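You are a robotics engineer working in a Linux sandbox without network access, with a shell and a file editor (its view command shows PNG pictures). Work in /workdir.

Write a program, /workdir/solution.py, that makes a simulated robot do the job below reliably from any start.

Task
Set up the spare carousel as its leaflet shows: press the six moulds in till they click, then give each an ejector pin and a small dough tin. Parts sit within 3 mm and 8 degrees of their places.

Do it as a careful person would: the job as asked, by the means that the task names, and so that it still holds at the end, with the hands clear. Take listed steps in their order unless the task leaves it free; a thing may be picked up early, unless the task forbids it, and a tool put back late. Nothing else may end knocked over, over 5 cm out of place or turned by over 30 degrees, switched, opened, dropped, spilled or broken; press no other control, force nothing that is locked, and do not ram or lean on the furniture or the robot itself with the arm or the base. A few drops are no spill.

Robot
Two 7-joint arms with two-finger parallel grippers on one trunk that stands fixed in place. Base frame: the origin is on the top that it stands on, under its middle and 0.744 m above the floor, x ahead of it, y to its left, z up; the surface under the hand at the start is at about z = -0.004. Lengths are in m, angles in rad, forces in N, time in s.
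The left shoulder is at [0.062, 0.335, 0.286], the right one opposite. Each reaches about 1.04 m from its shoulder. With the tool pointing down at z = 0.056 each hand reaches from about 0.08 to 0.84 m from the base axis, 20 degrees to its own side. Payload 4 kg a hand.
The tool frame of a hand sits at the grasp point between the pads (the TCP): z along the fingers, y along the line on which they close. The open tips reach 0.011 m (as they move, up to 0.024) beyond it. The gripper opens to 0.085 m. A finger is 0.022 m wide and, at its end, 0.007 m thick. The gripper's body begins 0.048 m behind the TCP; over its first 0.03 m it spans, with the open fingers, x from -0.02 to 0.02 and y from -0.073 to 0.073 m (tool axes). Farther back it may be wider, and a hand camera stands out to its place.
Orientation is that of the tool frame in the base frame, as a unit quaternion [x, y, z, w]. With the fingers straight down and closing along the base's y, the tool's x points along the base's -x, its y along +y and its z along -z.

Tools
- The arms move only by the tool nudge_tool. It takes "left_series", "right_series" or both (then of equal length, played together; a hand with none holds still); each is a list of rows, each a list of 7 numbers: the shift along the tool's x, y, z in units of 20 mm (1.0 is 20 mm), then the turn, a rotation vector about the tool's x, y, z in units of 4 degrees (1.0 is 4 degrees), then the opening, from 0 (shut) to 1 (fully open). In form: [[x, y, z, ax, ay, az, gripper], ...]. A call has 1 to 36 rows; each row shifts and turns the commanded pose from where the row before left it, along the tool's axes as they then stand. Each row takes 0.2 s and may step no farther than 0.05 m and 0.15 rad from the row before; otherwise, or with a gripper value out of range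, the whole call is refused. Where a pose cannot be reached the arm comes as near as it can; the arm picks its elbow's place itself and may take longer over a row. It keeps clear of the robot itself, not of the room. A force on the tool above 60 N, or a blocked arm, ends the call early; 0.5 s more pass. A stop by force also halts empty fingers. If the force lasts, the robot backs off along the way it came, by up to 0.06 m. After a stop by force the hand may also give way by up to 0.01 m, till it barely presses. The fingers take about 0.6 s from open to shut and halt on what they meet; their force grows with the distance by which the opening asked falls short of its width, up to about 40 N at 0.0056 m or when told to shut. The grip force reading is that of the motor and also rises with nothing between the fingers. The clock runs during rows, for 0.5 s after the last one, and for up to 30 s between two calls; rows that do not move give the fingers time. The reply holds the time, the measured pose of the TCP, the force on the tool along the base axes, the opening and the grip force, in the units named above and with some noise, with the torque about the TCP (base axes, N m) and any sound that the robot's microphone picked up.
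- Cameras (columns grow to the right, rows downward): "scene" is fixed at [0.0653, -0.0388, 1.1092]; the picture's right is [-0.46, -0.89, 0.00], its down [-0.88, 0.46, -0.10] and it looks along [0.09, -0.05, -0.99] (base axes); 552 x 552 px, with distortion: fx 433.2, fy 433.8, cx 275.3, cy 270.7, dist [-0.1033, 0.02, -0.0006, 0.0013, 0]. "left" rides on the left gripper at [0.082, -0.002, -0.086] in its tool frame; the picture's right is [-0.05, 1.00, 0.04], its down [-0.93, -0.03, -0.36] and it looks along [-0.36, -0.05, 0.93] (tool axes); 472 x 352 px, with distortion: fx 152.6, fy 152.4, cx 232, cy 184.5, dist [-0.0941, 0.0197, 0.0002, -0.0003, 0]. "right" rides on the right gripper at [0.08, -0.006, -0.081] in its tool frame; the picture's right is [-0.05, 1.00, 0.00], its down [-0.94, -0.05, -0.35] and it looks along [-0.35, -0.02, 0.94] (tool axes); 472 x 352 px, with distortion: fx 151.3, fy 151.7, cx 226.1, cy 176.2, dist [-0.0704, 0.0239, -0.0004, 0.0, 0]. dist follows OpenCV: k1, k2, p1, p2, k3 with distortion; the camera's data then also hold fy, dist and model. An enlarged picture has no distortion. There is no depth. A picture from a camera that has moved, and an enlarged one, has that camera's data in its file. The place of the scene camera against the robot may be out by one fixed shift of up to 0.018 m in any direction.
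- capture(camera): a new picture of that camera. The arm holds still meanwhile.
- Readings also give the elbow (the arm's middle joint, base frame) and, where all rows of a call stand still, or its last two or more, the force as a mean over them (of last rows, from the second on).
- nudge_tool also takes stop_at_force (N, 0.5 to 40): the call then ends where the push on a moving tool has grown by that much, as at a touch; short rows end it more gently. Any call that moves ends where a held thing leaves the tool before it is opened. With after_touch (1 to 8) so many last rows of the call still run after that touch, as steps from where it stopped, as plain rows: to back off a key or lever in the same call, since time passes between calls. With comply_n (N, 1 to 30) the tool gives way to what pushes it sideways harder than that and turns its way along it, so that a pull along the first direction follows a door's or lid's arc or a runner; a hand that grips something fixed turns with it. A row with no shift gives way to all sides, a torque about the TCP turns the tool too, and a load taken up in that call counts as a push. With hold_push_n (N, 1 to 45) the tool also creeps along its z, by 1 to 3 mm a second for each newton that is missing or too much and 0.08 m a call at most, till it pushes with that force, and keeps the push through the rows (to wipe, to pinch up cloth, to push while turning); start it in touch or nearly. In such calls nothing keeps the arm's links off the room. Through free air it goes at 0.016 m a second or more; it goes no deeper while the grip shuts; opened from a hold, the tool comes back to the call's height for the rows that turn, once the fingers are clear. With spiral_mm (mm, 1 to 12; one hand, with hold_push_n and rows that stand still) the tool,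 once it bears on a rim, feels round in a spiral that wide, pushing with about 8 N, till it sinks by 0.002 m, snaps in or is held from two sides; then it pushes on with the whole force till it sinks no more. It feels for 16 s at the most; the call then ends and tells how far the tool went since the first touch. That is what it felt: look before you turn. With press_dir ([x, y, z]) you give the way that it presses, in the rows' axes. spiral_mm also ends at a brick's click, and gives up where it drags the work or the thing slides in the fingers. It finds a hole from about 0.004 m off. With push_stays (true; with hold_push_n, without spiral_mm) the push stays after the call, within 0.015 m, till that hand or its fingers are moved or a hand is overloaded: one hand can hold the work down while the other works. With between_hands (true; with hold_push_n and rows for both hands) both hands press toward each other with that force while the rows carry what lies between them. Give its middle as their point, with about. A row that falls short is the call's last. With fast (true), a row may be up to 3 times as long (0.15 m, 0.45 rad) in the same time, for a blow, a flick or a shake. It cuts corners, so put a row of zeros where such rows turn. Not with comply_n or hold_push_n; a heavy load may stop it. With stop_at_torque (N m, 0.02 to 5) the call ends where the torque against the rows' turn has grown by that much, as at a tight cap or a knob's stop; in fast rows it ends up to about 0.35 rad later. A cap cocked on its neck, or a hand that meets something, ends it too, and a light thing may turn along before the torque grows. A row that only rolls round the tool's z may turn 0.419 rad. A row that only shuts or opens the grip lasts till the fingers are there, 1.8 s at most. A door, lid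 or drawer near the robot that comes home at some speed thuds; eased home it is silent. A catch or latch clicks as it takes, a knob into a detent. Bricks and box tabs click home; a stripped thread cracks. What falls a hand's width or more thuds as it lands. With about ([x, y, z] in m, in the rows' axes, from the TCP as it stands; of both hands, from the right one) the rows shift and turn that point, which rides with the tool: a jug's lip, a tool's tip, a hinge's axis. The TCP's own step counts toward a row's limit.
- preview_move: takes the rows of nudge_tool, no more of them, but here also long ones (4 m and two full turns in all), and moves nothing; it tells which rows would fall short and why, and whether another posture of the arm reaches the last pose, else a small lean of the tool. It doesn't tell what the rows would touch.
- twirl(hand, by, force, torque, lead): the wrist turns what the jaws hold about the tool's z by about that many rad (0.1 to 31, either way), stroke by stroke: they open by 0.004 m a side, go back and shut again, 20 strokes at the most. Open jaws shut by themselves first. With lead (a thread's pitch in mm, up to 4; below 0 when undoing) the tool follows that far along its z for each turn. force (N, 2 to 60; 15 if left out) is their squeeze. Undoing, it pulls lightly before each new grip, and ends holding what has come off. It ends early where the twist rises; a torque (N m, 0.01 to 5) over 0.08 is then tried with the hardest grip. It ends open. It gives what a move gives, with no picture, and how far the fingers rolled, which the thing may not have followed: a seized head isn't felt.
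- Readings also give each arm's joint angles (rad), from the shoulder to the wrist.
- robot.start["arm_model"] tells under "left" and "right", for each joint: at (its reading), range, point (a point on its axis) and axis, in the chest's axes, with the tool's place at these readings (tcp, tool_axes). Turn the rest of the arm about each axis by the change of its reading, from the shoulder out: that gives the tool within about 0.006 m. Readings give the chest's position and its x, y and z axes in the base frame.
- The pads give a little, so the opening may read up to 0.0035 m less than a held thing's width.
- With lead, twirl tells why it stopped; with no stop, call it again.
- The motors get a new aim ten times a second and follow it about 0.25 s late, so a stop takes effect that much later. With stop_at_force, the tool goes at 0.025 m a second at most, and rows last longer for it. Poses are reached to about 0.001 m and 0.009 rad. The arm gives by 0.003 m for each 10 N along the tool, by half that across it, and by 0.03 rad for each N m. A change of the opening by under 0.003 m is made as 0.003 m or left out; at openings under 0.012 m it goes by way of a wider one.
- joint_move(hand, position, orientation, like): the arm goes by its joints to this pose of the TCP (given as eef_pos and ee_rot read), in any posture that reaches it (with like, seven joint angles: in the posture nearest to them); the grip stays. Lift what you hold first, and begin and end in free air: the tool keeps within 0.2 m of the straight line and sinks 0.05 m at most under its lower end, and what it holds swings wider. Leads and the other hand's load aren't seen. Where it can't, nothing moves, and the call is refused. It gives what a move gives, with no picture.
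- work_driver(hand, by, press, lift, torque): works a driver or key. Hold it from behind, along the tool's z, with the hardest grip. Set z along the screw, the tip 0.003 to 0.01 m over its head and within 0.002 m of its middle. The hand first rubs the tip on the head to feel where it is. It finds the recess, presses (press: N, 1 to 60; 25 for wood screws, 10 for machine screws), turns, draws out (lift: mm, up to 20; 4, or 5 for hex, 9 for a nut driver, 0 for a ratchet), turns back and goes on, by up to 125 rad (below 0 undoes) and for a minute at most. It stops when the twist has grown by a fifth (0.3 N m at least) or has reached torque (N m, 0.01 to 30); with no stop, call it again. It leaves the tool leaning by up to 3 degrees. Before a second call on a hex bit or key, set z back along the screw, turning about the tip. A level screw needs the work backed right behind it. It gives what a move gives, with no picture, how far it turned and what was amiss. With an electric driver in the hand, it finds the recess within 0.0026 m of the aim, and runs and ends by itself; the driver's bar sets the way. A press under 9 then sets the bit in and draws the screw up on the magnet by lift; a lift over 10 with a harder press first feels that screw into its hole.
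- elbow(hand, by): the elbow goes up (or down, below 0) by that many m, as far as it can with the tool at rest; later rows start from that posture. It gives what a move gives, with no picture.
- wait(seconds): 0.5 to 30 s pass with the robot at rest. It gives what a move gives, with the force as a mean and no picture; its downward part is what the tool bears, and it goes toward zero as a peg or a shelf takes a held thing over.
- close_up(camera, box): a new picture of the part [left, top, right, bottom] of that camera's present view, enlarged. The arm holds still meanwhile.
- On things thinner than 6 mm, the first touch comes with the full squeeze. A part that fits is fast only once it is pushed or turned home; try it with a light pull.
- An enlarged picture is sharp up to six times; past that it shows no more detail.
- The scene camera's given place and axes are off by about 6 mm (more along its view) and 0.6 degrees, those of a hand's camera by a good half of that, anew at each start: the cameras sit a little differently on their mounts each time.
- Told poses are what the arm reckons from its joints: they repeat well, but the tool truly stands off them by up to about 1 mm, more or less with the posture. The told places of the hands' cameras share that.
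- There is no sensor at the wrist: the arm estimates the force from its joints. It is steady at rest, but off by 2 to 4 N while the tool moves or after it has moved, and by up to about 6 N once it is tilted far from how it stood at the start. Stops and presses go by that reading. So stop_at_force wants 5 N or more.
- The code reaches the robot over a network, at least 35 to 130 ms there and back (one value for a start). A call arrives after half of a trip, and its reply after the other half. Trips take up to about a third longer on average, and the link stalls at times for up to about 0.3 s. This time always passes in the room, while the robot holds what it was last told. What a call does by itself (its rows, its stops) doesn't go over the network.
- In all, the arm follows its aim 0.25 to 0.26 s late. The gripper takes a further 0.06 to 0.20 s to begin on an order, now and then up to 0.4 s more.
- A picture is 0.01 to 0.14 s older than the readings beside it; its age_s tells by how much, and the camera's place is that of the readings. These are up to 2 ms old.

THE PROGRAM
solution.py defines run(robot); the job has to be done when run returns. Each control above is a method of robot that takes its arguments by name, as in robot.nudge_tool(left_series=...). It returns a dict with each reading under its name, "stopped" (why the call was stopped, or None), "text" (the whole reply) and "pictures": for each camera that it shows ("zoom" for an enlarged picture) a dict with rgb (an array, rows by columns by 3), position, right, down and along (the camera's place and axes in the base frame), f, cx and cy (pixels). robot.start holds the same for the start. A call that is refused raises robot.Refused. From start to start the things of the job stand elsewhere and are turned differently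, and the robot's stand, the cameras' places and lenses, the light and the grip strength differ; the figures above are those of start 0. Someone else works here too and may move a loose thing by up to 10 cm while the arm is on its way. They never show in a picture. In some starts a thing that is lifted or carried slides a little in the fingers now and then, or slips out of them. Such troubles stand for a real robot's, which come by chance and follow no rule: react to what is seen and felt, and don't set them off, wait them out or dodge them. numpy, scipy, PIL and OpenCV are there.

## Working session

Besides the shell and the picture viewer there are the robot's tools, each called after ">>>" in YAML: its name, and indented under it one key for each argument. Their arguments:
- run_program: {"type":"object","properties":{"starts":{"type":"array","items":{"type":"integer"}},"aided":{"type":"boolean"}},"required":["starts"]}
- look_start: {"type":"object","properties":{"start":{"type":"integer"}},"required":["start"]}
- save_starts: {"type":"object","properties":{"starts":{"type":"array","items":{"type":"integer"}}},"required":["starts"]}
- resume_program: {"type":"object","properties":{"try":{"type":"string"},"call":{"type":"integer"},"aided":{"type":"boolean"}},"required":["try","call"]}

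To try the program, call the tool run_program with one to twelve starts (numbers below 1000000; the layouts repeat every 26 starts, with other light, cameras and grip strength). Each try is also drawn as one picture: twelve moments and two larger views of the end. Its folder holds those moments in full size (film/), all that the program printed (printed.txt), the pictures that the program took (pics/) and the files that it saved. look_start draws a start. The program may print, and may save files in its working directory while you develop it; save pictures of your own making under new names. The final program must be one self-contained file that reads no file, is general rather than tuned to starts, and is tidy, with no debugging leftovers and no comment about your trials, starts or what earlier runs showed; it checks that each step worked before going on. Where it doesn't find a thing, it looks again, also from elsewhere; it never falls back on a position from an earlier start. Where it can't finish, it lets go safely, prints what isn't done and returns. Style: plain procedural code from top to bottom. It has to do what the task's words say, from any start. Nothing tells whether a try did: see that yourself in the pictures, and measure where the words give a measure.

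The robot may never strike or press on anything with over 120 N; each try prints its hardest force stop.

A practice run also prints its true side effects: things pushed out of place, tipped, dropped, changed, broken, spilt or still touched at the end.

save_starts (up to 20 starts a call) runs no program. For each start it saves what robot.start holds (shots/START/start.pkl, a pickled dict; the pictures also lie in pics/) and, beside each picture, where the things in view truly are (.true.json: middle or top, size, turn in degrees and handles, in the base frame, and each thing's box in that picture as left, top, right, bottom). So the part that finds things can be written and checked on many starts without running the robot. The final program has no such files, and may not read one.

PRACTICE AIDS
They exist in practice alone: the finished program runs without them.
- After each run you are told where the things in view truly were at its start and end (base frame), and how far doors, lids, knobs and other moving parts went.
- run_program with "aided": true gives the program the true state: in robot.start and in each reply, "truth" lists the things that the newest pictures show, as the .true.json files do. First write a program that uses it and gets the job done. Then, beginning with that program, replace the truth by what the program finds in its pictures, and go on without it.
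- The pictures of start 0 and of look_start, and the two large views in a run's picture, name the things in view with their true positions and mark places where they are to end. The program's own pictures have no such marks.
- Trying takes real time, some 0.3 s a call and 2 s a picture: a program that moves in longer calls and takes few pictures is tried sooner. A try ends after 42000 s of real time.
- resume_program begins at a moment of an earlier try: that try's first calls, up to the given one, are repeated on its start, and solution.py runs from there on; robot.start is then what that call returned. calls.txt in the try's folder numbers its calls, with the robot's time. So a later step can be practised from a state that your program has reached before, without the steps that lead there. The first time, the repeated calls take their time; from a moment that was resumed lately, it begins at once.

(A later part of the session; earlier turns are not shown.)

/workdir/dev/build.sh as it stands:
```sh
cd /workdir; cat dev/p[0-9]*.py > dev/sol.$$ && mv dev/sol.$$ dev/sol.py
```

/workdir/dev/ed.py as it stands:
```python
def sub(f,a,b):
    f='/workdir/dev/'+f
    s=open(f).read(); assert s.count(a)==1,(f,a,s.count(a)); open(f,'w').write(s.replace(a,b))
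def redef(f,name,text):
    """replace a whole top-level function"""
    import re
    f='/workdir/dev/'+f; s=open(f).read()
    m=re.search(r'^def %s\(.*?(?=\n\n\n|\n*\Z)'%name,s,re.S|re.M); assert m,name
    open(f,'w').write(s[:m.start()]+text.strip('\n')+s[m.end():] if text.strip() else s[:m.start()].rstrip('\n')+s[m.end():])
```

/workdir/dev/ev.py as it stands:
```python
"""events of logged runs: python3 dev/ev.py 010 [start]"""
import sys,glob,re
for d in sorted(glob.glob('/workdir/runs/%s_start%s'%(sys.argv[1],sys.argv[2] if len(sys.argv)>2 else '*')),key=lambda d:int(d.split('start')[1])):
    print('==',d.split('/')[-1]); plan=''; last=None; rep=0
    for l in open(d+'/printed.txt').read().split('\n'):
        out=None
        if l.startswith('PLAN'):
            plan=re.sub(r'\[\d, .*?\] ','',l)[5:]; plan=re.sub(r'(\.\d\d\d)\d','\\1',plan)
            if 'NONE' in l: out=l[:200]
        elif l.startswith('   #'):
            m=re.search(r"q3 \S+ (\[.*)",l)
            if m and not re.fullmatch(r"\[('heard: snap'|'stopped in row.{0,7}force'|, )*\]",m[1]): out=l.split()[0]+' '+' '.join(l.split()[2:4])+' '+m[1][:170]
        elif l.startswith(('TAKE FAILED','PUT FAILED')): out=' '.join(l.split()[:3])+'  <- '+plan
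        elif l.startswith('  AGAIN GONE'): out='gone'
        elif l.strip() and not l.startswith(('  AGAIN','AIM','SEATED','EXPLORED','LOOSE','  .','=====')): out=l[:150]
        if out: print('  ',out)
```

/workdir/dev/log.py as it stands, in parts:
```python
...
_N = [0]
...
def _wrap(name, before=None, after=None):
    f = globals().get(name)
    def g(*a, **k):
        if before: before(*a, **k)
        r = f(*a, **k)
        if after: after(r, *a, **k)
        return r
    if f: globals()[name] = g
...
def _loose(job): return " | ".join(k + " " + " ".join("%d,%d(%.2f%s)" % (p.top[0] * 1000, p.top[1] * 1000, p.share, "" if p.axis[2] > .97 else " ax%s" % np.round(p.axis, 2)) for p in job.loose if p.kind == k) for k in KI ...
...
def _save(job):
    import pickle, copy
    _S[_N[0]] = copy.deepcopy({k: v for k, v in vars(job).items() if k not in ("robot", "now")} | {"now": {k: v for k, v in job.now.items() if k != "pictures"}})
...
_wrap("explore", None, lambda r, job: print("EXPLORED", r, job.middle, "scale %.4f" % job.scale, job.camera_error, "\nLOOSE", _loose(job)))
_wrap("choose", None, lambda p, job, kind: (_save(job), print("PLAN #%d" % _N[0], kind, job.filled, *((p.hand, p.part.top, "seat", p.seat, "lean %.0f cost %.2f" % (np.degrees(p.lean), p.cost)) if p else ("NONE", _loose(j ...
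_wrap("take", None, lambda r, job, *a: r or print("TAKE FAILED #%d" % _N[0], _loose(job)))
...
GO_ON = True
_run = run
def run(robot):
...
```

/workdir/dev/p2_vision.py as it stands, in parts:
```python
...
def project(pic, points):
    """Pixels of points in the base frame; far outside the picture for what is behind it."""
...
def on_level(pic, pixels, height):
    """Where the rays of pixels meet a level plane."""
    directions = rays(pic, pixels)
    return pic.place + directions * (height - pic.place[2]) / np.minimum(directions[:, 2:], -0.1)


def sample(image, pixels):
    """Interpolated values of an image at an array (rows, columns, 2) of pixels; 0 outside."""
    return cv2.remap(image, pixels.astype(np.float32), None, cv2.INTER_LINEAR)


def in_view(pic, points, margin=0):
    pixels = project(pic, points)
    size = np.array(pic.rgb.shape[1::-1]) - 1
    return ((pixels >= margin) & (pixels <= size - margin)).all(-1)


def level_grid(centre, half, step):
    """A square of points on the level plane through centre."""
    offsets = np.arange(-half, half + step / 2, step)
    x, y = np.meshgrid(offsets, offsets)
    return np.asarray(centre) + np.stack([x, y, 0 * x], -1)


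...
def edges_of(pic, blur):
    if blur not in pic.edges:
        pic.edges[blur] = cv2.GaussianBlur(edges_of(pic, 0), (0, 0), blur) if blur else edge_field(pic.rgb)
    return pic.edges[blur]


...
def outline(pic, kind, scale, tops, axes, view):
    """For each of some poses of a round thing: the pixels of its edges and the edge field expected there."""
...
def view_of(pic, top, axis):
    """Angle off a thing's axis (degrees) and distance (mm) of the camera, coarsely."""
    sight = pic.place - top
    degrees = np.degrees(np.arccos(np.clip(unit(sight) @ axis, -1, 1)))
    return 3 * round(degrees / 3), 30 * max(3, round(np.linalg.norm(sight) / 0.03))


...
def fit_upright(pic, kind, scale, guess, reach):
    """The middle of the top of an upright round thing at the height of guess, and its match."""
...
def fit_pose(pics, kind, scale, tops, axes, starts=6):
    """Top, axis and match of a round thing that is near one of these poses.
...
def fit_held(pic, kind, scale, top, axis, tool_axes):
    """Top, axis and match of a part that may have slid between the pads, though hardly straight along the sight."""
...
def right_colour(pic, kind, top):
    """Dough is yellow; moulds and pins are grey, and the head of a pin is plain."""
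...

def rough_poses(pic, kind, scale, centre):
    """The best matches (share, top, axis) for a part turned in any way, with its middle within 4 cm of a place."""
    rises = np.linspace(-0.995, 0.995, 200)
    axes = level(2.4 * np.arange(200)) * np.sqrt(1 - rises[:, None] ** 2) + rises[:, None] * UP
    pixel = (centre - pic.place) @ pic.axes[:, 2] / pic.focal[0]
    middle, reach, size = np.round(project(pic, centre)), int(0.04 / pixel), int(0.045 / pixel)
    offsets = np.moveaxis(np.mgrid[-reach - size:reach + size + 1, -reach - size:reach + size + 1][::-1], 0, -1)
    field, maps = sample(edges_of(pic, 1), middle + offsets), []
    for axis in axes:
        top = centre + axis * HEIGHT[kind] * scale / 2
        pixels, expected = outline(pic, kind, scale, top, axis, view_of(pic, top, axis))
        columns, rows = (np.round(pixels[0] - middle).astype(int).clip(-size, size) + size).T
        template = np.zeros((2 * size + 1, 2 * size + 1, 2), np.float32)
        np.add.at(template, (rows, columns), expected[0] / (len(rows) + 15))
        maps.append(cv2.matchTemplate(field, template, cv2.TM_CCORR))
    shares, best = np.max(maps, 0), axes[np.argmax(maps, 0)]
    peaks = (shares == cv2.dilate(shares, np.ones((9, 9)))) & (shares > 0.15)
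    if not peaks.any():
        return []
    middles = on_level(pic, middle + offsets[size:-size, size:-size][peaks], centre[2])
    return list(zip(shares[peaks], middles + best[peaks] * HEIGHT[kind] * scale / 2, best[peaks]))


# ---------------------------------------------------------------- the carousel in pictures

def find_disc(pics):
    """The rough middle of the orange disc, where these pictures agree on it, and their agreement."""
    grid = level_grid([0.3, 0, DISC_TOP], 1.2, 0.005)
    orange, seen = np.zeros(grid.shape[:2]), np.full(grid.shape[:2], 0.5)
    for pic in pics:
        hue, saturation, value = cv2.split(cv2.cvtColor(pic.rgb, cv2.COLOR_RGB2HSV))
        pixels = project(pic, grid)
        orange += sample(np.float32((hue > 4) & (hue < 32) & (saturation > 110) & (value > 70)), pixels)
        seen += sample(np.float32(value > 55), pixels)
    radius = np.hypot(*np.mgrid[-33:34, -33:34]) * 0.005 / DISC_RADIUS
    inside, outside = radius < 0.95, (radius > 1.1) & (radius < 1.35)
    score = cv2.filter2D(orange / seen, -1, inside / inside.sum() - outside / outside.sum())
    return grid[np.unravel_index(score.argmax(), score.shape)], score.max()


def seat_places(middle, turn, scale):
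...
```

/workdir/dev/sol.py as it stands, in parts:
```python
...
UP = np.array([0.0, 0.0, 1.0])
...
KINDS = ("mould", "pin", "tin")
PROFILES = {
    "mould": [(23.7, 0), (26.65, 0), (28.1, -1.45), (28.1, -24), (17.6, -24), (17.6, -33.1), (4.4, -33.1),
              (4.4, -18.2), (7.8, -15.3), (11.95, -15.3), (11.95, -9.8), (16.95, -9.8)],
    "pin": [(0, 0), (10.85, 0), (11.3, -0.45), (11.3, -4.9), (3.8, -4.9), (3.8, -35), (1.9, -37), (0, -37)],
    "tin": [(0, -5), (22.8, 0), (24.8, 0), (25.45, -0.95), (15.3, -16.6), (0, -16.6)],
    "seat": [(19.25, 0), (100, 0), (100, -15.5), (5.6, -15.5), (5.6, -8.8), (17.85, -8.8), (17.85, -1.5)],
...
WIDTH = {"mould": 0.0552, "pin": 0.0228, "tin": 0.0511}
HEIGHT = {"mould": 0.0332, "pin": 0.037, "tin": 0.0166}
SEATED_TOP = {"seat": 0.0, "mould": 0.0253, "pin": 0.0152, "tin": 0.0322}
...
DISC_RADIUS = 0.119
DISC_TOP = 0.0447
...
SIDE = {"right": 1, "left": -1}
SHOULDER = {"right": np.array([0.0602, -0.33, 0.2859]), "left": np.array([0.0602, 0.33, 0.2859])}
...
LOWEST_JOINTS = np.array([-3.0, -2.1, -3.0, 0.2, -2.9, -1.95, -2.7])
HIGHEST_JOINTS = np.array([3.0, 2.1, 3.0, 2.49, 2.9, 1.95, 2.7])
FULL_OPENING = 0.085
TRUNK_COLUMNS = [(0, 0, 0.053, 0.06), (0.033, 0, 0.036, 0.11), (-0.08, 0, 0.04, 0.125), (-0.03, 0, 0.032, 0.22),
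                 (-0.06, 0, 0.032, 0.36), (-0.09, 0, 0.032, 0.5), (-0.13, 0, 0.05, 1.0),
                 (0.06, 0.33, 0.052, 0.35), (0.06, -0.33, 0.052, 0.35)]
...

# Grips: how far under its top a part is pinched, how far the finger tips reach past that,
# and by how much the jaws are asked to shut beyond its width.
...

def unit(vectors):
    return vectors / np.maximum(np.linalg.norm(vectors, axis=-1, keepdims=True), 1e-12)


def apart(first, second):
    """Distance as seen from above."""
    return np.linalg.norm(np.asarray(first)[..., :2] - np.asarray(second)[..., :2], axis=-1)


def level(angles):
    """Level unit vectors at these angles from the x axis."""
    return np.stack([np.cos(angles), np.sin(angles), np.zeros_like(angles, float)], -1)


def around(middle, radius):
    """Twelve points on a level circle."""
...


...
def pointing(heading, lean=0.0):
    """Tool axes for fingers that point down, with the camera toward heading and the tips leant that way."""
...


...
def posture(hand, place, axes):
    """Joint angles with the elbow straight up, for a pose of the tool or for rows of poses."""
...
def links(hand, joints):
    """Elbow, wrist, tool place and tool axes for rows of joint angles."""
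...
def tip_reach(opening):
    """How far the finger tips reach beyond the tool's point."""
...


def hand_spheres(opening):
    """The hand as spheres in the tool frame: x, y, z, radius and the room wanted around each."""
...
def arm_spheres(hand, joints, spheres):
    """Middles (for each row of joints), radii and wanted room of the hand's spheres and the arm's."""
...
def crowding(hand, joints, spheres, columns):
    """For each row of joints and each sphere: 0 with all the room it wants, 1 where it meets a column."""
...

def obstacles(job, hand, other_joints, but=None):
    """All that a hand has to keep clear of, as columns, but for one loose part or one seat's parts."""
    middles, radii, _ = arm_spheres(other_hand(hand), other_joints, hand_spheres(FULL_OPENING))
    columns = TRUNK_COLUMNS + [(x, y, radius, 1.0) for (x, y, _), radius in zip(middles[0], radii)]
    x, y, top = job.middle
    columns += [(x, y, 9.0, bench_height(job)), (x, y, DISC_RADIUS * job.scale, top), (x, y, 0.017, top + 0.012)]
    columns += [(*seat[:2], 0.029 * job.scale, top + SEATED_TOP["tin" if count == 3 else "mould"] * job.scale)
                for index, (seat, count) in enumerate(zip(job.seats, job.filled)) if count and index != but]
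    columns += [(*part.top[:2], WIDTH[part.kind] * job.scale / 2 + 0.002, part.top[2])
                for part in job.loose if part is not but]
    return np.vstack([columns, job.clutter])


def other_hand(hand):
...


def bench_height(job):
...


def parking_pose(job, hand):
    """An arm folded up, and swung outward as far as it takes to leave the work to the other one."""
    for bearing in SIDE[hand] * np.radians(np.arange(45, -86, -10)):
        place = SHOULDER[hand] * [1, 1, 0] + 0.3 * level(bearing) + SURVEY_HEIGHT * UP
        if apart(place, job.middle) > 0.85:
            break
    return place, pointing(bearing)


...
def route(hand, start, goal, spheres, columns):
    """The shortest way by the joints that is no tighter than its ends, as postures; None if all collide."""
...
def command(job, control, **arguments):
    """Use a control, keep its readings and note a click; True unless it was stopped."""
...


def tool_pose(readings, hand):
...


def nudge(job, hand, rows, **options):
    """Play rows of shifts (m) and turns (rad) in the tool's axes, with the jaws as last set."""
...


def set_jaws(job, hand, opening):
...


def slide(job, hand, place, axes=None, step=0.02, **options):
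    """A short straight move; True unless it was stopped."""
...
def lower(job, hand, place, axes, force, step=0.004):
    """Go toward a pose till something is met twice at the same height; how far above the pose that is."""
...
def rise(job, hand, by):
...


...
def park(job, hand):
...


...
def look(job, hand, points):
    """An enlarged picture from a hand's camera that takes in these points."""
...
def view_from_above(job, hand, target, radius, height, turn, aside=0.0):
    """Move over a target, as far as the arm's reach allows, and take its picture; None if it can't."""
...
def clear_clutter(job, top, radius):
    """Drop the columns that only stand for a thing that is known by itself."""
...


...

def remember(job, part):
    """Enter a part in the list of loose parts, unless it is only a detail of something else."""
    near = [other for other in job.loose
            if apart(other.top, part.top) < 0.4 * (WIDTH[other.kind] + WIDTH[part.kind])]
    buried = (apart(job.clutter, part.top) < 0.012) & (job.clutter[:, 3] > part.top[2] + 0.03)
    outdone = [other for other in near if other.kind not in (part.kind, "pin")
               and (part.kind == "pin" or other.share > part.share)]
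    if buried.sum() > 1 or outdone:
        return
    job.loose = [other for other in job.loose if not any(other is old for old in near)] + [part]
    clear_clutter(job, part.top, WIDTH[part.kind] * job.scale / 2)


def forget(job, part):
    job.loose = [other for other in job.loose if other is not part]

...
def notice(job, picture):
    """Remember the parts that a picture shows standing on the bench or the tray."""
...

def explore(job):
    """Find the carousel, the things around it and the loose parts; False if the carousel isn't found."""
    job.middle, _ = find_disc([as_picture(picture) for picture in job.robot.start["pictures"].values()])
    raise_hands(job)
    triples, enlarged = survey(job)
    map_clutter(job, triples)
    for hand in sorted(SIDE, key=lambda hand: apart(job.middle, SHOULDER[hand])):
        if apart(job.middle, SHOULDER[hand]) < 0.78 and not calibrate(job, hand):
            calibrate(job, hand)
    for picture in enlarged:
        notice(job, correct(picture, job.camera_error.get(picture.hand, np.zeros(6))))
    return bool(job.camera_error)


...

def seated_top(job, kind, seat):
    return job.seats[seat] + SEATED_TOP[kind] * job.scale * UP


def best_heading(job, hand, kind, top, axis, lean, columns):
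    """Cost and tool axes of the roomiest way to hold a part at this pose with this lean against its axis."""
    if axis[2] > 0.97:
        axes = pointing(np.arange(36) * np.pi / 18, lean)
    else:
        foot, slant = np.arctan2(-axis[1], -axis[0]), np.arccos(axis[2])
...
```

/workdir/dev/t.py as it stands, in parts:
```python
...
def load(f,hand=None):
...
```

```bash
cd /workdir/dev && python3 - <<'E'
from ed import *
s=open('p1_head.py').read()
a=s.index('# Grips: how far'); b=s.index('\n\ndef unit')
s=s[:a]+'''# Grips on upright and on upturned parts: the width, how far under the top that is, how far the
# finger tips reach past it, and by how much the jaws are asked to shut beyond the width.
GRIPS = {
    "mould": ((0.0552, 0.0075, 0.0055, 0.012), (0.0552, 0.016, 0.006, 0.012)),
    "pin": ((0.0228, 0.0025, 0.006, 0.008), (0.0076, 0.026, 0.007, 0.007)),
    "tin": ((0.0511, 0.0005, 0.005, 0.003), (0.0511, 0.003, 0.005, 0.003)),
}
JAW_ROOM = 0.015
TIP_ROOM = 0.0012
LEANS = np.radians([0, -12, 12, -22, 22, -32, 32, -39, -45, 45, 60])
LIFT = 0.1
CARRY_HEIGHT = 0.092
ENTRY = {"mould": 0.014, "pin": 0.04, "tin": 0.018}

# Slants at which a part can be set down (a tin rights itself from 80 degrees), and the tool's leans for that.
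RESTS = {"mould": np.radians([0, 90, 180]), "pin": np.radians([77, 180]), "tin": np.radians([0, 40, 80, 180])}
BENCH_LEANS = np.radians(np.arange(-30, 61, 10))
'''+s[b:]
s+='''

def slant_of(axes):
    return np.arccos(np.clip(axes[..., 2], -1, 1))


def middle_of(part):
    return part.top - part.axis * HEIGHT[part.kind] / 2


def rest_height(kind, slants):
    """How high the middle of a part's top is over its lowest point."""
    return np.max([radius * np.sin(slants) - height * np.cos(slants) for radius, height in PROFILES[kind]], 0) / 1000
'''
open('p1_head.py','w').write(s)

redef('p2_vision.py','rough_poses','''
def rough_poses(pic, kind, scale, centre):
    """The best matches (share, top, axis) for a part turned in any way, with its middle within 5 cm of a place."""
    rises = np.linspace(-0.995, 0.995, 200)
    axes = level(2.4 * np.arange(200)) * np.sqrt(1 - rises[:, None] ** 2) + rises[:, None] * UP
    stride = 0.00125 * pic.focal[0] / ((centre - pic.place) @ pic.axes[:, 2])
    middle, size = project(pic, centre), int(600 * np.hypot(WIDTH[kind], HEIGHT[kind]))
    grid = middle + stride * level_grid([0, 0, 0], 44 + size, 1)[..., :2]
    field, maps = sample(edges_of(pic, 1), grid), []
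    for axis in axes:
        top = centre + axis * HEIGHT[kind] * scale / 2
        pixels, expected = outline(pic, kind, scale, top, axis, (view_of(pic, top, axis)[0], 300))
        columns, rows = (np.round((pixels[0] - middle) / stride).astype(int).clip(-size, size) + size).T
        template = np.zeros((2 * size + 1, 2 * size + 1, 2), np.float32)
        np.add.at(template, (rows, columns), expected[0] / (len(rows) + 15))
        maps.append(cv2.matchTemplate(field, template, cv2.TM_CCORR))
    shares, best = np.max(maps, 0), axes[np.argmax(maps, 0)]
    peaks = (shares == cv2.dilate(shares, np.ones((7, 7)))) & (shares > 0.1)
    return [(share, on_level(pic, pixel, centre[2])[0] + axis * HEIGHT[kind] * scale / 2, axis)
            for share, pixel, axis in zip(shares[peaks], grid[size:-size, size:-size][peaks], best[peaks])]


def hide_edges(pic, parts, scale):
    """Take the edges of known parts out of a picture's edge field."""
    mask = np.ones(pic.rgb.shape[:2], np.float32)
    for part in parts:
        pixels, _ = outline(pic, part.kind, scale, part.top, part.axis, view_of(pic, part.top, part.axis))
        for pixel in np.round(pixels[0]).astype(int).tolist():
            cv2.circle(mask, pixel, round(0.0025 * pic.focal[0] / np.linalg.norm(part.top - pic.place)), 0, -1)
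    pic.edges = {0: edges_of(pic, 0) * mask[..., None]}


def tumbled_parts(pics, kind, scale, centres):
    """Parts in any pose near some places, as several pictures show them; the likeliest first."""
    found = []
    for index, pic in enumerate(pics[:2]):
        guesses = [guess for centre in centres if in_view(pic, centre)
                   for guess in rough_poses(pic, kind, scale, centre)]
        for _, top, axis in sorted(guesses, key=lambda guess: -guess[0])[:15]:
            depths = top + np.arange(-25, 21)[:, None] * 0.001 * unit(top - pic.place)
            top, axis, share = fit_pose(pics[index:] + pics[:index], kind, scale, depths, axis, 1)
            found.append(SimpleNamespace(kind=kind, top=top, axis=axis, share=share))
    return sorted(found, key=lambda part: -part.share)
''')

redef('p3_arm.py','obstacles','''
def part_column(job, part):
    slant = slant_of(part.axis)
    radius = (WIDTH[part.kind] + 0.6 * HEIGHT[part.kind] * np.sin(slant)) * job.scale / 2 + 0.002
    return (*middle_of(part)[:2], radius, part.top[2] + rest_height(part.kind, np.pi - slant) * job.scale)


def obstacles(job, hand, other_joints, but=(9, 9)):
    """All that a hand has to keep clear of, as columns, but for the parts at one place."""
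    middles, radii, _ = arm_spheres(other_hand(hand), other_joints, hand_spheres(FULL_OPENING))
    columns = TRUNK_COLUMNS + [(x, y, radius, 1.0) for (x, y, _), radius in zip(middles[0], radii)]
    x, y, top = job.middle
    columns += [(x, y, 9.0, bench_height(job)), (x, y, DISC_RADIUS * job.scale, top), (x, y, 0.012, top + 0.012)]
    columns += [(*seat[:2], 0.029 * job.scale, top + SEATED_TOP["tin" if count == 3 else "mould"] * job.scale)
                for seat, count in zip(job.seats, job.filled) if count and apart(seat, but) > 0.012]
    columns += [part_column(job, part) for part in job.loose if apart(part.top, but) > 0.012]
    return np.vstack([columns, job.clutter])
''')
sub('p3_arm.py','''def parking_pose(job, hand):''','''def seated_top(job, kind, seat):
    return job.seats[seat] + SEATED_TOP[kind] * job.scale * UP


def waiting_seats(job, kind):
    return [seat for seat in range(6) if job.filled[seat] == KINDS.index(kind)]


def parking_pose(job, hand):''')

redef('p4_move.py','travel','''
def swing(job, hand, joints):
    """Go to a posture by the joints; True if the arm got there. A late report of a lost part doesn't stop it."""
    _, _, places, frames = links(hand, joints)
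    try:
        free = command(job, job.robot.joint_move, hand=hand, position=places[0].tolist(),
                       orientation=Rotation.from_matrix(frames[0]).as_quat().tolist(), like=joints.tolist())
    except job.robot.Refused:
        return False
    return free or ("left the tool" in job.now["text"] and not job.held and swing(job, hand, joints))


def travel(job, hand, place, axes):
    """Go to a pose in free air by a clear way; True if the tool got there."""
    goal = posture(hand, place, axes)
    start = np.array(job.now[hand + "_joint angles"])
    spheres = hand_spheres(job.now[hand + "_opening"])
    if job.held and job.held.hand == hand:
        spheres = np.vstack([spheres, (*middle_of(job.held), 0.03, 0.015)])
    columns = obstacles(job, hand, job.now[other_hand(hand) + "_joint angles"])
    way = route(hand, start, goal, spheres, columns) if within_limits(goal) else None
    if way is None:
        return False
    job.parked.discard(hand)
    for first, second in zip(way, way[1:]):
        legs = int(np.ceil(np.abs((second - first) * [1, 1, 0.2, 0.7, 0.2, 0.2, 0.2]).max()))
        if not all(swing(job, hand, joints) for joints in np.linspace(first, second, legs + 1)[1:]):
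            return False
    return np.linalg.norm(tool_pose(job.now, hand)[0] - place) < 0.01
''')

redef('p5_survey.py','remember','''
def remember(job, part):
    """Enter a part in the list of loose parts, unless it is only a detail of something else; True if it is entered."""
    middle = middle_of(part)
    near = [other for other in job.loose
            if apart(middle_of(other), middle) < 0.4 * (WIDTH[other.kind] + WIDTH[part.kind])]
    buried = (apart(job.clutter, middle) < 0.012) & (job.clutter[:, 3] > middle[2] + 0.045)
    outdone = [other for other in near if other.kind not in (part.kind, "pin")
               and (part.kind == "pin" or other.share > part.share)]
    if buried.sum() > 1 or outdone or sum(apart(place, part.top) < 0.006 for place in job.missed) > 1:
        return False
    job.loose = [other for other in job.loose if not any(other is old for old in near)] + [part]
    clear_clutter(job, part.top, WIDTH[part.kind] * job.scale / 2)
    return True
''')
sub('p5_survey.py','''def explore(job):''','''def shows_part(job, picture, kind, top, reach):
    """The upright part that a picture shows near a place; None if there is none."""
    top, share = fit_upright(picture, kind, job.scale, top, reach)
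    if share > (0.3 if kind == "pin" else 0.4) and right_colour(picture, kind, top):
        return SimpleNamespace(kind=kind, top=top, axis=UP, share=share)
    return None


def settle(job, part):
    """Bring a part's height into line with what it rests on; False if it can't be resting at that height."""
    lowest = part.top[2] - rest_height(part.kind, slant_of(part.axis)) * job.scale
    on_disc = apart(middle_of(part), job.middle) < DISC_RADIUS * job.scale and lowest > job.middle[2] - 0.015
    above = lowest - (job.middle[2] if on_disc else bench_height(job))
    if abs(above) < 0.004:
        part.top = part.top - above * UP
    return above < 0.035 if on_disc else -0.005 < above < 0.014


def search(job, kind, near):
    """Look at a place from three sides for a part that has been moved, or has fallen in any way."""
    hand = min(job.camera_error, key=lambda hand: abs(apart(near, SHOULDER[hand]) - 0.42) + 0.1 * (hand in job.parked))
    near = np.r_[near[:2], bench_height(job)]
    known = len(job.loose)
    pics = list(filter(None, (view_from_above(job, hand, near, 0.15, 0.24, turn) for turn in (-1.6, 0, 1.6))))
    for picture in pics:
        notice(job, picture)
    for seat in waiting_seats(job, kind):
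        parts = list(filter(None, (shows_part(job, pic, kind, seated_top(job, kind, seat), 0.002) for pic in pics)))
        if len(parts) > 1:
            remember(job, max(parts, key=lambda part: part.share))
    if len(job.loose) > known or len(pics) < 2:
        return
    seated = [SimpleNamespace(kind=name, top=seated_top(job, name, seat), axis=UP)
              for seat in range(6) for name in KINDS[:job.filled[seat]] or ["seat"]]
    for picture in pics:
        hide_edges(picture, job.loose + seated, job.scale)
    centres = level_grid(near + 0.015 * UP, 0.1, 0.1).reshape(-1, 3)
    over_disc = centres[apart(centres, job.middle) < DISC_RADIUS + 0.06] + DISC_TOP * UP
    for part in tumbled_parts(pics, kind, job.scale, [*centres, *over_disc]):
        if part.share > 0.3 and settle(job, part) and remember(job, part):
            break


def explore(job):''')
E
cat > p6_plan.py <<'E'


# ---------------------------------------------------------------- choosing grips

def grip_of(job, part):
    width, depth, bite, squeeze = GRIPS[part.kind][int(part.axis[2] < -0.3)]
    return SimpleNamespace(width=width * job.scale, depth=depth, bite=bite, squeeze=squeeze)


def grip_place(job, part, axes):
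    """Where the tool stands when it pinches a part; a low part is taken nearer to the fingers' lower corners."""
    grip = grip_of(job, part)
    pinch = part.top - grip.depth * part.axis
    room = rest_height(part.kind, slant_of(part.axis)) * job.scale - grip.depth * part.axis[2] - TIP_ROOM
    corner = finger_corner(axes, grip.bite)
    back = np.clip(1 + room / np.minimum(corner[..., 2:], -1e-3), 0, 1)
    return pinch - back * corner - (tip_reach(grip.width) - grip.bite) * axes[..., 2]


def finger_corner(axes, reach):
    """The way to the fingers' lower corners from a point on the tool's axis, so far behind their tips."""
    return reach * axes[..., 2] - 0.011 * np.clip(10 * axes[..., 2:, 0], -1, 1) * axes[..., 0]


def hover_place(place, axes):
    """Where the tool stands to get a good view of a place at which it works."""
    return place - LIFT * axes[..., 2] - 0.012 * axes[..., 0] + 0.04 * axes[..., 2:, 0] ** 4 * UP


def pose_costs(hand, places, axes, opening, columns):
    """How tight and awkward it is to work at each of some poses; infinite where it can't be done."""
    joints, above, hover = (posture(hand, points, axes)
                            for points in (places, places + LIFT * UP, hover_place(places, axes)))
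    usable = within_limits(np.array([joints, above, hover])).all(0) & (axes[:, 2, 2] < -0.4)
    usable &= np.ptp([joints[:, 4], above[:, 4], hover[:, 4]], axis=0) < 0.8
    costs = np.full(len(places), np.inf)
    if usable.any():
        joints = joints[usable]
        tight = np.maximum(*(crowding(hand, rows, hand_spheres(opening), columns) for rows in (joints, hover[usable])))
        awkward = 0.02 * joints[:, 6] ** 2 + 0.1 * joints[:, 4] ** 2 + 4 * (joints[:, 3] - 2.42).clip(0)
        costs[usable] = np.where(tight.max(1) > 1, np.inf, (tight ** 2).sum(1) + awkward)
    return costs


def best_heading(job, hand, part, lean):
    """Cost and tool axes of the roomiest way to hold a part where it is, with this lean against its axis."""
    tilt = Rotation.from_euler("ZY", [np.arctan2(part.axis[1], part.axis[0]), slant_of(part.axis)])
    axes = tilt.as_matrix() @ pointing(np.arange(36) * np.pi / 18, lean)
    places = grip_place(job, part, axes)
    columns = obstacles(job, hand, posture(other_hand(hand), *parking_pose(job, other_hand(hand))), part.top)
    costs = pose_costs(hand, places, axes, grip_of(job, part).width + JAW_ROOM, columns) + 3 * abs(axes[:, 2, 1])
    for failed_hand, failed_place, failed_axes in job.failed:
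        alike = (apart(places, failed_place) < 0.02) & (np.abs(axes - failed_axes).max((1, 2)) < 0.35)
        costs += 2.0 * alike * (failed_hand == hand)
    return costs.min() + 0.2 * (hand in job.parked), axes[costs.argmin()]


def plan_seating(job, kind, parts):
    """The part, seat, hand and tool axes to go on with, so that the other parts find seats too; or None."""
    seats = waiting_seats(job, kind) if parts else []
    seated = [SimpleNamespace(kind=kind, top=seated_top(job, kind, seat), axis=UP) for seat in seats]
    costs, plans = np.full((len(parts), len(seats)), 100.0), {}
    for lean, hand in product(LEANS, job.camera_error):
        takes, puts = ([best_heading(job, hand, part, lean) for part in group] for group in (parts, seated))
        for row, column in np.ndindex(costs.shape):
            cost = takes[row][0] + puts[column][0] + 2 * lean ** 2 + 0.5 * abs(lean)
            if cost < costs[row, column] and parts[row].axis[2] >= -0.3:
                costs[row, column] = cost
                plans[row, column] = SimpleNamespace(hand=hand, part=parts[row], seat=seats[column], cost=cost,
                                                     take_axes=takes[row][1], put_axes=puts[column][1])
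    costs += np.reshape([4 * max(0.55 - part.share, 0) for part in parts], (-1, 1))
    pairs = [pair for pair in zip(*linear_sum_assignment(costs)) if pair in plans]
    return plans[min(pairs, key=lambda pair: costs[pair])] if pairs else None


def rest_costs(kind, slants):
    """How bad it is to set a part down at these slants: it should stay so, and be as upright as can be."""
    return 20 * (np.abs(slants[:, None] - RESTS[kind]) + 0.4 * RESTS[kind]).min(1)


def plan_turning(job, kind, parts):
    """The part, hand and tool axes with which to lay a part down elsewhere, better turned; or None."""
    plans = []
    for part, hand, lean in product(parts, job.camera_error, np.radians(np.arange(-180, 180, 10))):
        cost, axes = best_heading(job, hand, part, lean)
        cost += rest_costs(kind, np.arccos(np.cos(BENCH_LEANS - lean))).min()
        if cost < np.inf:
            plans.append(SimpleNamespace(hand=hand, part=part, seat=None, cost=cost, take_axes=axes))
    return min(plans, key=lambda plan: plan.cost, default=None)


def choose(job, kind):
    """What to do next with a part of this kind, or None. Fallen parts come first, as they may be in the way."""
    parts = [part for part in job.loose if part.kind == kind]
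    fallen = [part for part in parts if part.axis[2] < 0.97 or part.top[2] > job.middle[2]]
    return (plan_seating(job, kind, fallen) or plan_turning(job, kind, fallen)
            or plan_seating(job, kind, parts) or plan_turning(job, kind, parts))


def resting_pose(job):
    """The tool's pose that lays the held part on a bare spot, with room to take it again; or None."""
    held, columns = job.held, obstacles(job, job.held.hand, job.now[other_hand(job.held.hand) + "_joint angles"])
    axes = pointing(*np.array(list(product(np.arange(12) * np.pi / 6, BENCH_LEANS))).T)
    unrest = rest_costs(held.kind, slant_of(axes @ held.axis))
    axes, unrest = axes[unrest < unrest.min() + 5], unrest[unrest < unrest.min() + 5]
    slanted = axes @ held.axis
    tops = slanted * [1, 1, 0] * HEIGHT[held.kind] / 2 + np.outer(rest_height(held.kind, slant_of(slanted)), UP)
    again = pointing(np.arctan2(-slanted[:, 1], -slanted[:, 0]), 0.85)
    raised, opening, poses = columns[columns[:, 3] > bench_height(job)], WIDTH[held.kind] * job.scale + JAW_ROOM, []
    for spot in job.bare:
        places = spot + tops * job.scale - axes @ held.top
        costs = unrest + pose_costs(held.hand, places + 0.004 * UP, axes, opening, columns)
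        costs += pose_costs(held.hand, spot + 0.03 * UP + 0 * tops, again, opening, columns).clip(0, 6)
        costs += 150 * max(0.06 - (apart(raised, spot) - raised[:, 2]).min(), 0)
        poses += [pose for pose in zip(costs, places, axes) if pose[0] < np.inf]
    return min(poses, key=lambda pose: pose[0])[1:] if poses else None
E
cat > p7_job.py <<'E'


# ---------------------------------------------------------------- taking

def look_again(job, hand, part, radius):
    """A loose part as a new picture shows it; None if it is no longer there."""
    picture = look(job, hand, around(part.top, radius))
    notice(job, picture)
    job.loose = [other for other in job.loose if apart(other.top, part.top) > 0.018]
    if part.axis[2] == 1:
        found = shows_part(job, picture, part.kind, part.top, 0.018)
    else:
        tops = level_grid(part.top, 0.012, 0.001).reshape(-1, 3)
        top, axis, share = fit_pose([picture], part.kind, job.scale, tops, part.axis)
        top = on_level(picture, project(picture, top), part.top[2])[0]
        found = SimpleNamespace(kind=part.kind, top=top, axis=axis, share=share) if share > 0.3 else None
    if found and remember(job, found):
        return found
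    job.missed.append(part.top)
    return None


def approach(job, plan):
    """Bring the open hand over the part."""
    place = grip_place(job, plan.part, plan.take_axes)
    job.failed.append((plan.hand, place, plan.take_axes))
    park(job, other_hand(plan.hand))
    set_jaws(job, plan.hand, grip_of(job, plan.part).width + JAW_ROOM)
    return travel(job, plan.hand, hover_place(place, plan.take_axes), plan.take_axes)


def has_room(job, hand, part, axes):
    joints = posture(hand, grip_place(job, part, axes) + 0.002 * UP, axes)
    columns = obstacles(job, hand, job.now[other_hand(hand) + "_joint angles"], part.top)
    return crowding(hand, joints, hand_spheres(job.opening[hand]), columns).max() <= 1


def still_held(job):
    if job.held and (job.now[job.held.hand + "_grasp_force"] < 6 or job.now[job.held.hand + "_opening"] < 0.003):
        job.held = None
    return job.held is not None


def pinch(job, hand, part):
    """Shut the jaws on a part, and open them again unless they find its width."""
    grip = grip_of(job, part)
    set_jaws(job, hand, grip.width - grip.squeeze)
    if -0.0045 < job.now[hand + "_opening"] - grip.width < 0.003:
        here, turned = tool_pose(job.now, hand)
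        job.held = SimpleNamespace(hand=hand, kind=part.kind, top=(part.top - here) @ turned * [1, 0, 1],
                                   axis=part.axis @ turned)
    if still_held(job):
        job.failed.pop()
        job.loose = [other for other in job.loose if other is not part]
        if part.axis[2] == 1 and part.kind != "tin" and part.top[2] < job.middle[2]:
            job.bare.append(np.r_[part.top[:2], bench_height(job)])
    else:
        set_jaws(job, hand, grip.width + JAW_ROOM)


def take(job, plan):
    """Go down to a part in two steps with a look before each, pinch it and lift it; True if it is in the fingers."""
    hand, part, axes = plan.hand, plan.part, plan.take_axes
    place = grip_place(job, part, axes)
    rim_on_ground = part.kind == "tin" and part.axis[2] < -0.3
    for radius, above in ((0.075, 0.035), (0.045, -0.003 * rim_on_ground)):
        part = look_again(job, hand, part, radius)
        if part is None:
            break
        askew = (part.axis @ axes[:, 1]) * np.cross(part.axis, axes[:, 1])
        axes = Rotation.from_rotvec(askew).as_matrix() @ axes
        if not has_room(job, hand, part, axes):
            break
        place = grip_place(job, part, axes)
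        slide(job, hand, place + (above + 0.018) * UP, axes, 0.01)
        if lower(job, hand, place + above * UP, axes, 6) > 0.003:
            break
    else:
        pinch(job, hand, part)
    slide(job, hand, place + CARRY_HEIGHT * job.scale * UP, axes, 0.015)
    return still_held(job)


# ---------------------------------------------------------------- placing

def aim(job, plan):
    """The tool's pose that seats the held part, from a picture of the part and of its place; None if that is hidden."""
    held = job.held
    here, turned = tool_pose(job.now, held.hand)
    under = "seat" if held.kind == "mould" else "mould"
    top, target = here + turned @ held.top, seated_top(job, under, plan.seat)
    picture = look(job, held.hand, [around(top, 0.035), around(target, 0.04)])
    top, axis, share = fit_held(picture, held.kind, job.scale, top, turned @ held.axis, turned)
    if share > 0.3:
        held.top, held.axis = (top - here) @ turned, axis @ turned
    target, share = fit_upright(picture, under, job.scale, target, 0.008)
    if share < 0.3:
        return None
    job.seats[plan.seat, :2] = target[:2]
    tilt = np.cross(plan.put_axes @ held.axis, UP)
    axes = Rotation.from_rotvec(tilt * (np.linalg.norm(tilt) > 0.04)).as_matrix() @ plan.put_axes
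    return seated_top(job, held.kind, plan.seat) - axes @ held.top, axes


def press(job, hand, force):
    """Push down harder step by step till there is a click, this force is reached or the fingers slide; ease off."""
    place, axes = tool_pose(job.now, hand)
    step, count = np.r_[-0.0025 * UP @ axes, np.zeros(3)], 0
    while (not job.clicked and count < 24 and np.linalg.norm(job.now[hand + "_wrist_force"]) < force
           and job.now[hand + "_eef_pos"][2] > place[2] - 0.006):
        count += 1
        if not nudge(job, hand, [step]):
            return
    if count:
        nudge(job, hand, [-step] * count)


def insert_mould(job, hand, place, axes):
    """Feel the mould's spigot into its seat and press it down; True if it is in the seat."""
    if lower(job, hand, place, axes, 10, 0.002) > 0.0035 and still_held(job):
        nudge(job, hand, np.zeros((3, 6)), hold_push_n=12, spiral_mm=4, press_dir=(-UP @ axes).tolist())
    if job.now[hand + "_eef_pos"][2] > place[2] + 0.0035 or not still_held(job):
        return False
    press(job, hand, 36)
    return True


def press_rim(job, hand, seat):
    """Press a mould that stands in its seat home with the finger tips on its rim."""
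    here, axes = tool_pose(job.now, hand)
    set_jaws(job, hand, 0.0504 * job.scale - 0.007)
    place = seated_top(job, "mould", seat) - finger_corner(axes, tip_reach(job.opening[hand]))
    slide(job, hand, place + 0.012 * UP, axes, 0.01)
    lower(job, hand, place - 0.003 * UP, axes, 8, 0.002)
    press(job, hand, 51)
    rise(job, hand, 0.03)
    slide(job, hand, here, axes)


def set_in(job, hand, place, axes, seat):
    """Lower a pin or a tin into its mould as far as the fingers can go; True if nothing was in the way."""
    corner = place + finger_corner(axes, tip_reach(job.now[hand + "_opening"]))
    short = max(seated_top(job, "mould", seat)[2] + TIP_ROOM - corner[2], 0)
    return lower(job, hand, place + short * UP, axes, 5, 0.002) < 0.003


def is_seated(job, hand, kind, seat):
    """Whether a picture shows the part straight and at its depth in its place."""
    top = seated_top(job, kind, seat)
    part = shows_part(job, look(job, hand, around(top, 0.042)), kind, top, 0.005)
    return part is not None and apart(part.top, top) < 0.0022


def secure(job, hand, kind, seat):
    """Check a part in its place from above, press it if it is a mould that hasn't clicked, and count it."""
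    seated = is_seated(job, hand, kind, seat)
    if seated and kind == "mould" and not job.clicked:
        press_rim(job, hand, seat)
        seated = is_seated(job, hand, kind, seat)
        if not job.clicked:
            print("A mould was pressed home with full force, but no click was heard.")
    if seated:
        job.filled[seat] += 1
        job.loose = [part for part in job.loose if apart(part.top, job.seats[seat]) > 0.012]
    return seated


def put(job, plan):
    """Bring the held part to its seat, leave it there and check it; True if it is seated."""
    hand, kind, axes = plan.hand, job.held.kind, plan.put_axes
    over = np.r_[job.seats[plan.seat, :2], bench_height(job) + (CARRY_HEIGHT + HEIGHT[kind]) * job.scale]
    over -= axes @ job.held.top
    behind = over - (0.04 + 0.06 * axes[2, 0]) * unit(axes[:, 0] * [1, 1, 0])
    stand = behind if within_limits(posture(hand, behind, axes)) else over
    for _ in range(3):
        pose = travel(job, hand, stand, plan.put_axes) and still_held(job) and aim(job, plan)
        if not pose or not within_limits(posture(hand, *pose), 0.05):
            break
        place, axes = pose
        slide(job, hand, np.r_[place[:2], max(over[2], place[2] + ENTRY[kind] + 0.01)], axes, 0.015)
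        if still_held(job) and slide(job, hand, place + ENTRY[kind] * UP, axes, 0.008) and still_held(job):
            if insert_mould(job, hand, place, axes) if kind == "mould" else set_in(job, hand, place, axes, plan.seat):
                set_jaws(job, hand, WIDTH[kind] * job.scale + 0.008)
        rise(job, hand, ENTRY[kind] + 0.025)
        if not still_held(job):
            slide(job, hand, hover_place(place, axes), axes)
            return secure(job, hand, kind, plan.seat)
    return False


def set_down(job, origin):
    """Lay the held part on a bare spot, or else back at the pose where it was taken, and let go of it."""
    hand, kind = job.held.hand, job.held.kind
    for place, axes in filter(None, (resting_pose(job), origin)):
        if travel(job, hand, place + CARRY_HEIGHT * UP, axes) or not still_held(job):
            break
    if still_held(job):
        here, axes = tool_pose(job.now, hand)
        lower(job, hand, np.r_[here[:2], place[2] - 0.002], axes, 5)
    job.held = None
    set_jaws(job, hand, WIDTH[kind] * job.scale + JAW_ROOM)
    rise(job, hand, CARRY_HEIGHT)


# ---------------------------------------------------------------- the job

def carry_out(job, plan):
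    """Seat a part or turn it over, and look for it if it has ended up anywhere but in a seat."""
    kind, hand = plan.part.kind, plan.hand
    job.clicked = False
    if not approach(job, plan):
        return
    for seat in waiting_seats(job, kind):
        if apart(plan.part.top, job.seats[seat]) < 0.004 and secure(job, hand, kind, seat):
            return
    taken = take(job, plan)
    if taken and plan.seat is not None and put(job, plan):
        return
    if still_held(job):
        set_down(job, (grip_place(job, plan.part, plan.take_axes), plan.take_axes))
    job.loose = [part for part in job.loose if apart(part.top, plan.part.top) > 0.018]
    search(job, kind, tool_pose(job.now, hand)[0])


def search_everywhere(job, kind):
    """Search the work place spot by spot, from where the last part went missing, till there is something to do."""
    last = [job.middle, *job.missed][-1]
    spots = [spot for spot in level_grid([0.3, job.middle[1], 0], 0.66, 0.22).reshape(-1, 3)
             if spot[0] > 0 and apart(spot, job.middle) < 0.7 and apart(spot, list(SHOULDER.values())).min() < 0.72]
    for spot in sorted(spots, key=lambda spot: apart(spot, last)):
        search(job, kind, spot)
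        plan = choose(job, kind)
        if plan:
            return plan
    return None


def fill(job, kind):
    """Give every seat its part of this kind; True if all have it."""
    for _ in range(24):
        plan = waiting_seats(job, kind) and (choose(job, kind) or search_everywhere(job, kind))
        if not plan:
            break
        carry_out(job, plan)
    return not waiting_seats(job, kind)


def run(robot):
    job = SimpleNamespace(robot=robot, now=robot.start, clicked=False, held=None, parked=set(), camera_error={},
                          opening=dict.fromkeys(SIDE, FULL_OPENING), scale=1.0, middle=None, seats=np.zeros((6, 3)),
                          filled=[0] * 6, loose=[], clutter=np.zeros((0, 4)), bare=[], failed=[], missed=[])
    if not explore(job):
        print("Not done: the carousel wasn't found.")
        return
    for kind in KINDS:
        if not fill(job, kind):
            break
    for hand in SIDE:
        park(job, hand)
    for index, kind in enumerate(KINDS):
        lacking = sum(count <= index for count in job.filled)
        if lacking:
            print(f"Not done: {lacking} of the six seats lack their {kind}.")
E
python3 - <<'E'
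from ed import *
redef('p3_arm.py','within_limits','''
def within_limits(joints, slack=0.0):
    return ((joints > LOWEST_JOINTS - slack) & (joints < HIGHEST_JOINTS + slack)).all(-1)
''')
redef('p5_survey.py','forget','')
E
grep -n "forget" p*.py; sh build.sh; python3 -m pyflakes sol.py; python3 -c "
import pickle;d=pickle.load(open('/workdir/shots/0/start.pkl','rb'));print([j['range'] for j in d['arm_model']['left']['joints']] if 'joints' in d['arm_model']['left'] else d['arm_model']['left'])"; head -c 900 /workdir/shots/0/pics/*scene.true.json
```

```text
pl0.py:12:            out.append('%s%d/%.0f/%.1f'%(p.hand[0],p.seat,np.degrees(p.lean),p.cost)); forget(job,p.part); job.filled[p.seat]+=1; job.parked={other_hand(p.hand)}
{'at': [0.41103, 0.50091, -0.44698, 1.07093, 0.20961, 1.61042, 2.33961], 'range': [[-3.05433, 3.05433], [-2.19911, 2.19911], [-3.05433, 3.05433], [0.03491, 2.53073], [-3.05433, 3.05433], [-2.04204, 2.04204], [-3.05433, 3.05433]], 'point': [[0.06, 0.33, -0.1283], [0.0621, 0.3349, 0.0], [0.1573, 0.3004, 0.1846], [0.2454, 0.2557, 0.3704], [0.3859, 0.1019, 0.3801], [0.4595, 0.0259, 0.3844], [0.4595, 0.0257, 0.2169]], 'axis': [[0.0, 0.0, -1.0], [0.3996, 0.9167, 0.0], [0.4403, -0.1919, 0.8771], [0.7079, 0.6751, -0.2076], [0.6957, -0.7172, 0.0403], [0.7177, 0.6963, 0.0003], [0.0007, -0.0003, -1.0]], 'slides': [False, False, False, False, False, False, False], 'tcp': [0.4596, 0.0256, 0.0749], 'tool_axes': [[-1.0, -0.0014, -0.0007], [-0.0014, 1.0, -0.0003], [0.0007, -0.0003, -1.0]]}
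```

```bash
cd /workdir/dev && python3 - <<'E'
from ed import *
sub('p5_survey.py','''def search(job, kind, near):
    """Look at a place from three sides for a part that has been moved, or has fallen in any way."""
''','''def sure_parts(job, kind):
    return sum(part.kind == kind and part.share > 0.45 for part in job.loose)


def search(job, kind, near):
    """Look at a place from three sides for a part that has been moved, or has fallen in any way."""
''')
sub('p5_survey.py','known = len(job.loose)','known = sure_parts(job, kind)')
sub('p5_survey.py','if len(job.loose) > known or','if sure_parts(job, kind) > known or')
redef('p7_job.py','secure','''
def secure(job, hand, kind, seat):
    """Count a part that has clicked or is seen in its place; a mould that hasn't clicked is pressed first."""
    if not job.clicked and not is_seated(job, hand, kind, seat):
        return False
    if kind == "mould" and not job.clicked:
        press_rim(job, hand, seat)
        if not job.clicked:
            print("A mould was pressed down with full force, but no click was heard.")
    job.filled[seat] += 1
    job.loose = [part for part in job.loose if apart(part.top, job.seats[seat]) > 0.012]
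    return True
''')
redef('p7_job.py','carry_out','''
def carry_out(job, plan):
    """Seat a part or turn it over, and look for it if it has ended up anywhere but in a seat."""
    kind, hand = plan.part.kind, plan.hand
    others = sure_parts(job, kind) - (plan.part.share > 0.45)
    job.clicked = False
    if not approach(job, plan):
        return
    for seat in waiting_seats(job, kind):
        if apart(plan.part.top, job.seats[seat]) < 0.004 and secure(job, hand, kind, seat):
            return
    if take(job, plan) and plan.seat is not None and put(job, plan):
        return
    if still_held(job):
        set_down(job, (grip_place(job, plan.part, plan.take_axes), plan.take_axes))
    if sure_parts(job, kind) <= others:
        job.mishaps.append(tool_pose(job.now, hand)[0])
        search(job, kind, job.mishaps[-1])
''')
redef('p7_job.py','search_everywhere','''
def search_everywhere(job, kind):
    """Search the work place spot by spot, from where parts went missing, till there is something to do."""
    spots = [spot for spot in level_grid([0.3, job.middle[1], 0], 0.66, 0.22).reshape(-1, 3)
             if spot[0] > 0 and apart(spot, job.middle) < 0.7 and apart(spot, list(SHOULDER.values())).min() < 0.72]
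    for spot in sorted(spots, key=lambda spot: apart(spot, job.mishaps or [job.middle]).min()):
        search(job, kind, spot)
        plan = choose(job, kind)
        if plan:
            return plan
    return None
''')
sub('p7_job.py','bare=[], failed=[], missed=[])','bare=[], failed=[], missed=[],\n                          mishaps=[])')
s=open('log.py').read()
a=s.index('_wrap("choose"'); b=s.index('_run = run')
s=s[:a]+'''def _lean(axes, axis): return np.degrees(np.arctan2(axis @ axes[:, 0], -axis @ axes[:, 2]))
_T = [0]
def _tic(*a): _T[0] = __import__("time").time()
def _toc(): return "%.1fs" % (__import__("time").time() - _T[0])
_wrap("choose", _tic, lambda p, job, kind: (_save(job), print("PLAN #%d" % _N[0], kind, job.filled, *((p.hand, p.part.top, "" if p.part.axis[2] == 1 else np.round(p.part.axis, 2), "seat", p.seat, "tilt %.0f lean %.0f cost %.2f" % (_lean(p.take_axes, UP), _lean(p.take_axes, p.part.axis), p.cost)) if p else ("NONE", _loose(job))), _toc())))
_wrap("take", None, lambda r, job, *a: r or print("TAKE FAILED #%d" % _N[0], _loose(job)))
_wrap("put", lambda *a: _P.append(1), lambda r, job, *a: (_P.clear(), r or print("PUT FAILED #%d" % _N[0])))
_wrap("travel", None, lambda r, job, hand, place, axes: r or print("TRAVEL FAILED #%d" % _N[0], hand, place))
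_wrap("look_again", None, lambda r, job, hand, part, *a: print("  AGAIN", *(("d", (r.top - part.top) * 1000, "" if r.axis[2] == 1 else np.round(r.axis, 2), "%.2f" % r.share) if r else ("GONE",))))
_wrap("has_room", None, lambda r, *a: r or print("NO ROOM #%d" % _N[0]))
_wrap("search", lambda job, kind, *a: print("SEARCH #%d" % _N[0], kind, *a), lambda r, job, kind, *a: print("FOUND #%d" % _N[0], _loose(job).split(" | ")[KINDS.index(kind)]))
_wrap("tumbled_parts", _tic, lambda r, *a: print("  TUMBLED", _toc(), *("%.2f %s %s" % (p.share, np.round(p.top * 1000), np.round(p.axis, 2)) for p in r[:6])))
_wrap("fit_held", None, lambda r, pic, kind, scale, top, axis, T: print("AIM held d", (r[0] - top) @ T * 1000, "axis", axis @ T, r[1] @ T, "share %.2f" % r[2]))
_A = []
_wrap("aim", lambda job, plan: _A.append(job.seats[plan.seat].copy()), lambda r, job, plan: print("AIM target", (job.seats[plan.seat] - _A[-1]) * 1000) if r else print("NO TARGET #%d" % _N[0]))
_L = [None]
_wrap("fit_upright", None, lambda r, *a: _L.__setitem__(0, r))
_wrap("is_seated", None, lambda r, job, hand, kind, seat: print("SEATED" if r else "NOT SEATED #%d" % _N[0], kind, (_L[0][0] - seated_top(job, kind, seat)) * 1000, "%.2f" % _L[0][1]))
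_wrap("press_rim", None, lambda r, job, *a: print("RIM PRESS #%d" % _N[0], job.clicked))
_wrap("resting_pose", None, lambda r, job: print("REST #%d" % _N[0], *((r[0], "tilt %.0f" % _lean(r[1], UP), "axis", np.round(r[1] @ job.held.axis, 2)) if r else ("NONE",))))
_fill = fill
def fill(job, kind):
    r = _fill(job, kind)
    if not r: print("STAGE FAILED", kind)
    return (r or GO_ON) and kind != STOP_AFTER
_P = []
_travel = travel
_R = []
def travel(job, hand, place, axes):
    """let go of parts on the way on purpose, to practise recovery"""
    if not _R: _R.append(np.random.default_rng(SEED + int(job.robot.start["pictures"]["left"]["f"] * 1000)))
    rng = _R[0]
    if job.held and _P and _P.pop() and rng.random() < DROP[job.held.kind] and abs(_lean(tool_pose(job.now, hand)[1], UP) - _lean(axes, UP)) < 20:
        here, turned = tool_pose(job.now, hand)
        d = unit((place - here) * [1, 1, 0]); u = rng.uniform(-0.3, 1)
        if u > 0: _travel(job, hand, here + max(u * np.linalg.norm(place - here) - 0.09, 0) * d, turned if u < 0.5 else axes)
        step = list(d * (u > 0) * 0.03 @ tool_pose(job.now, hand)[1] / 0.02) + [0, 0, 0]
        g = job.opening[hand] / FULL_OPENING; o = min((job.now[hand + "_opening"] + 0.008) / FULL_OPENING, 1)
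        print("DROPPING #%d u %.2f" % (_N[0], u))
        command(job, job.robot.nudge_tool, **{hand + "_series": [[float(x) for x in r] for r in [step + [g], step + [g], step + [o], [0] * 6 + [o], [0] * 6 + [o]]]})
        job.opening[hand] = o * FULL_OPENING
        return False
    return _travel(job, hand, place, axes)
GO_ON = True
STOP_AFTER = None
SEED = 0
DROP = {"mould": 0, "pin": 0, "tin": 0}
'''+s[b:]
open('log.py','w').write(s)
sub('ev.py',"'  AGAIN','AIM',","'  AGAIN','  TUMBLED','AIM',")
E
cat > mk.sh <<'E'
cd /workdir; cat dev/p[0-9]*.py dev/log.py > solution.py; echo "$1" >> solution.py; python3 -c "import solution"; wc -l dev/p[0-9]*.py | tail -1
E
cat pl0.py
```

```text
from t import *
J=pickle.load(open('/workdir/dev/jobs.pkl','rb'))
for s,job in J.items():
    job.failed=[]; job.parked=set(); job.filled=[0]*6
    print('---',s,job.middle,list(job.camera_error))
    t0=time.time()
    for kind in KINDS:
        out=[]
        for i in range(6):
            p=choose(job,kind)
            if not p: out.append('NONE'+str([np.round(q.top[:2],2) for q in job.loose if q.kind==kind])); job.filled=[KINDS.index(kind)+1]*6; break
            out.append('%s%d/%.0f/%.1f'%(p.hand[0],p.seat,np.degrees(p.lean),p.cost)); forget(job,p.part); job.filled[p.seat]+=1; job.parked={other_hand(p.hand)}
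        print(kind,*out)
    print('%.1fs'%(time.time()-t0))
```

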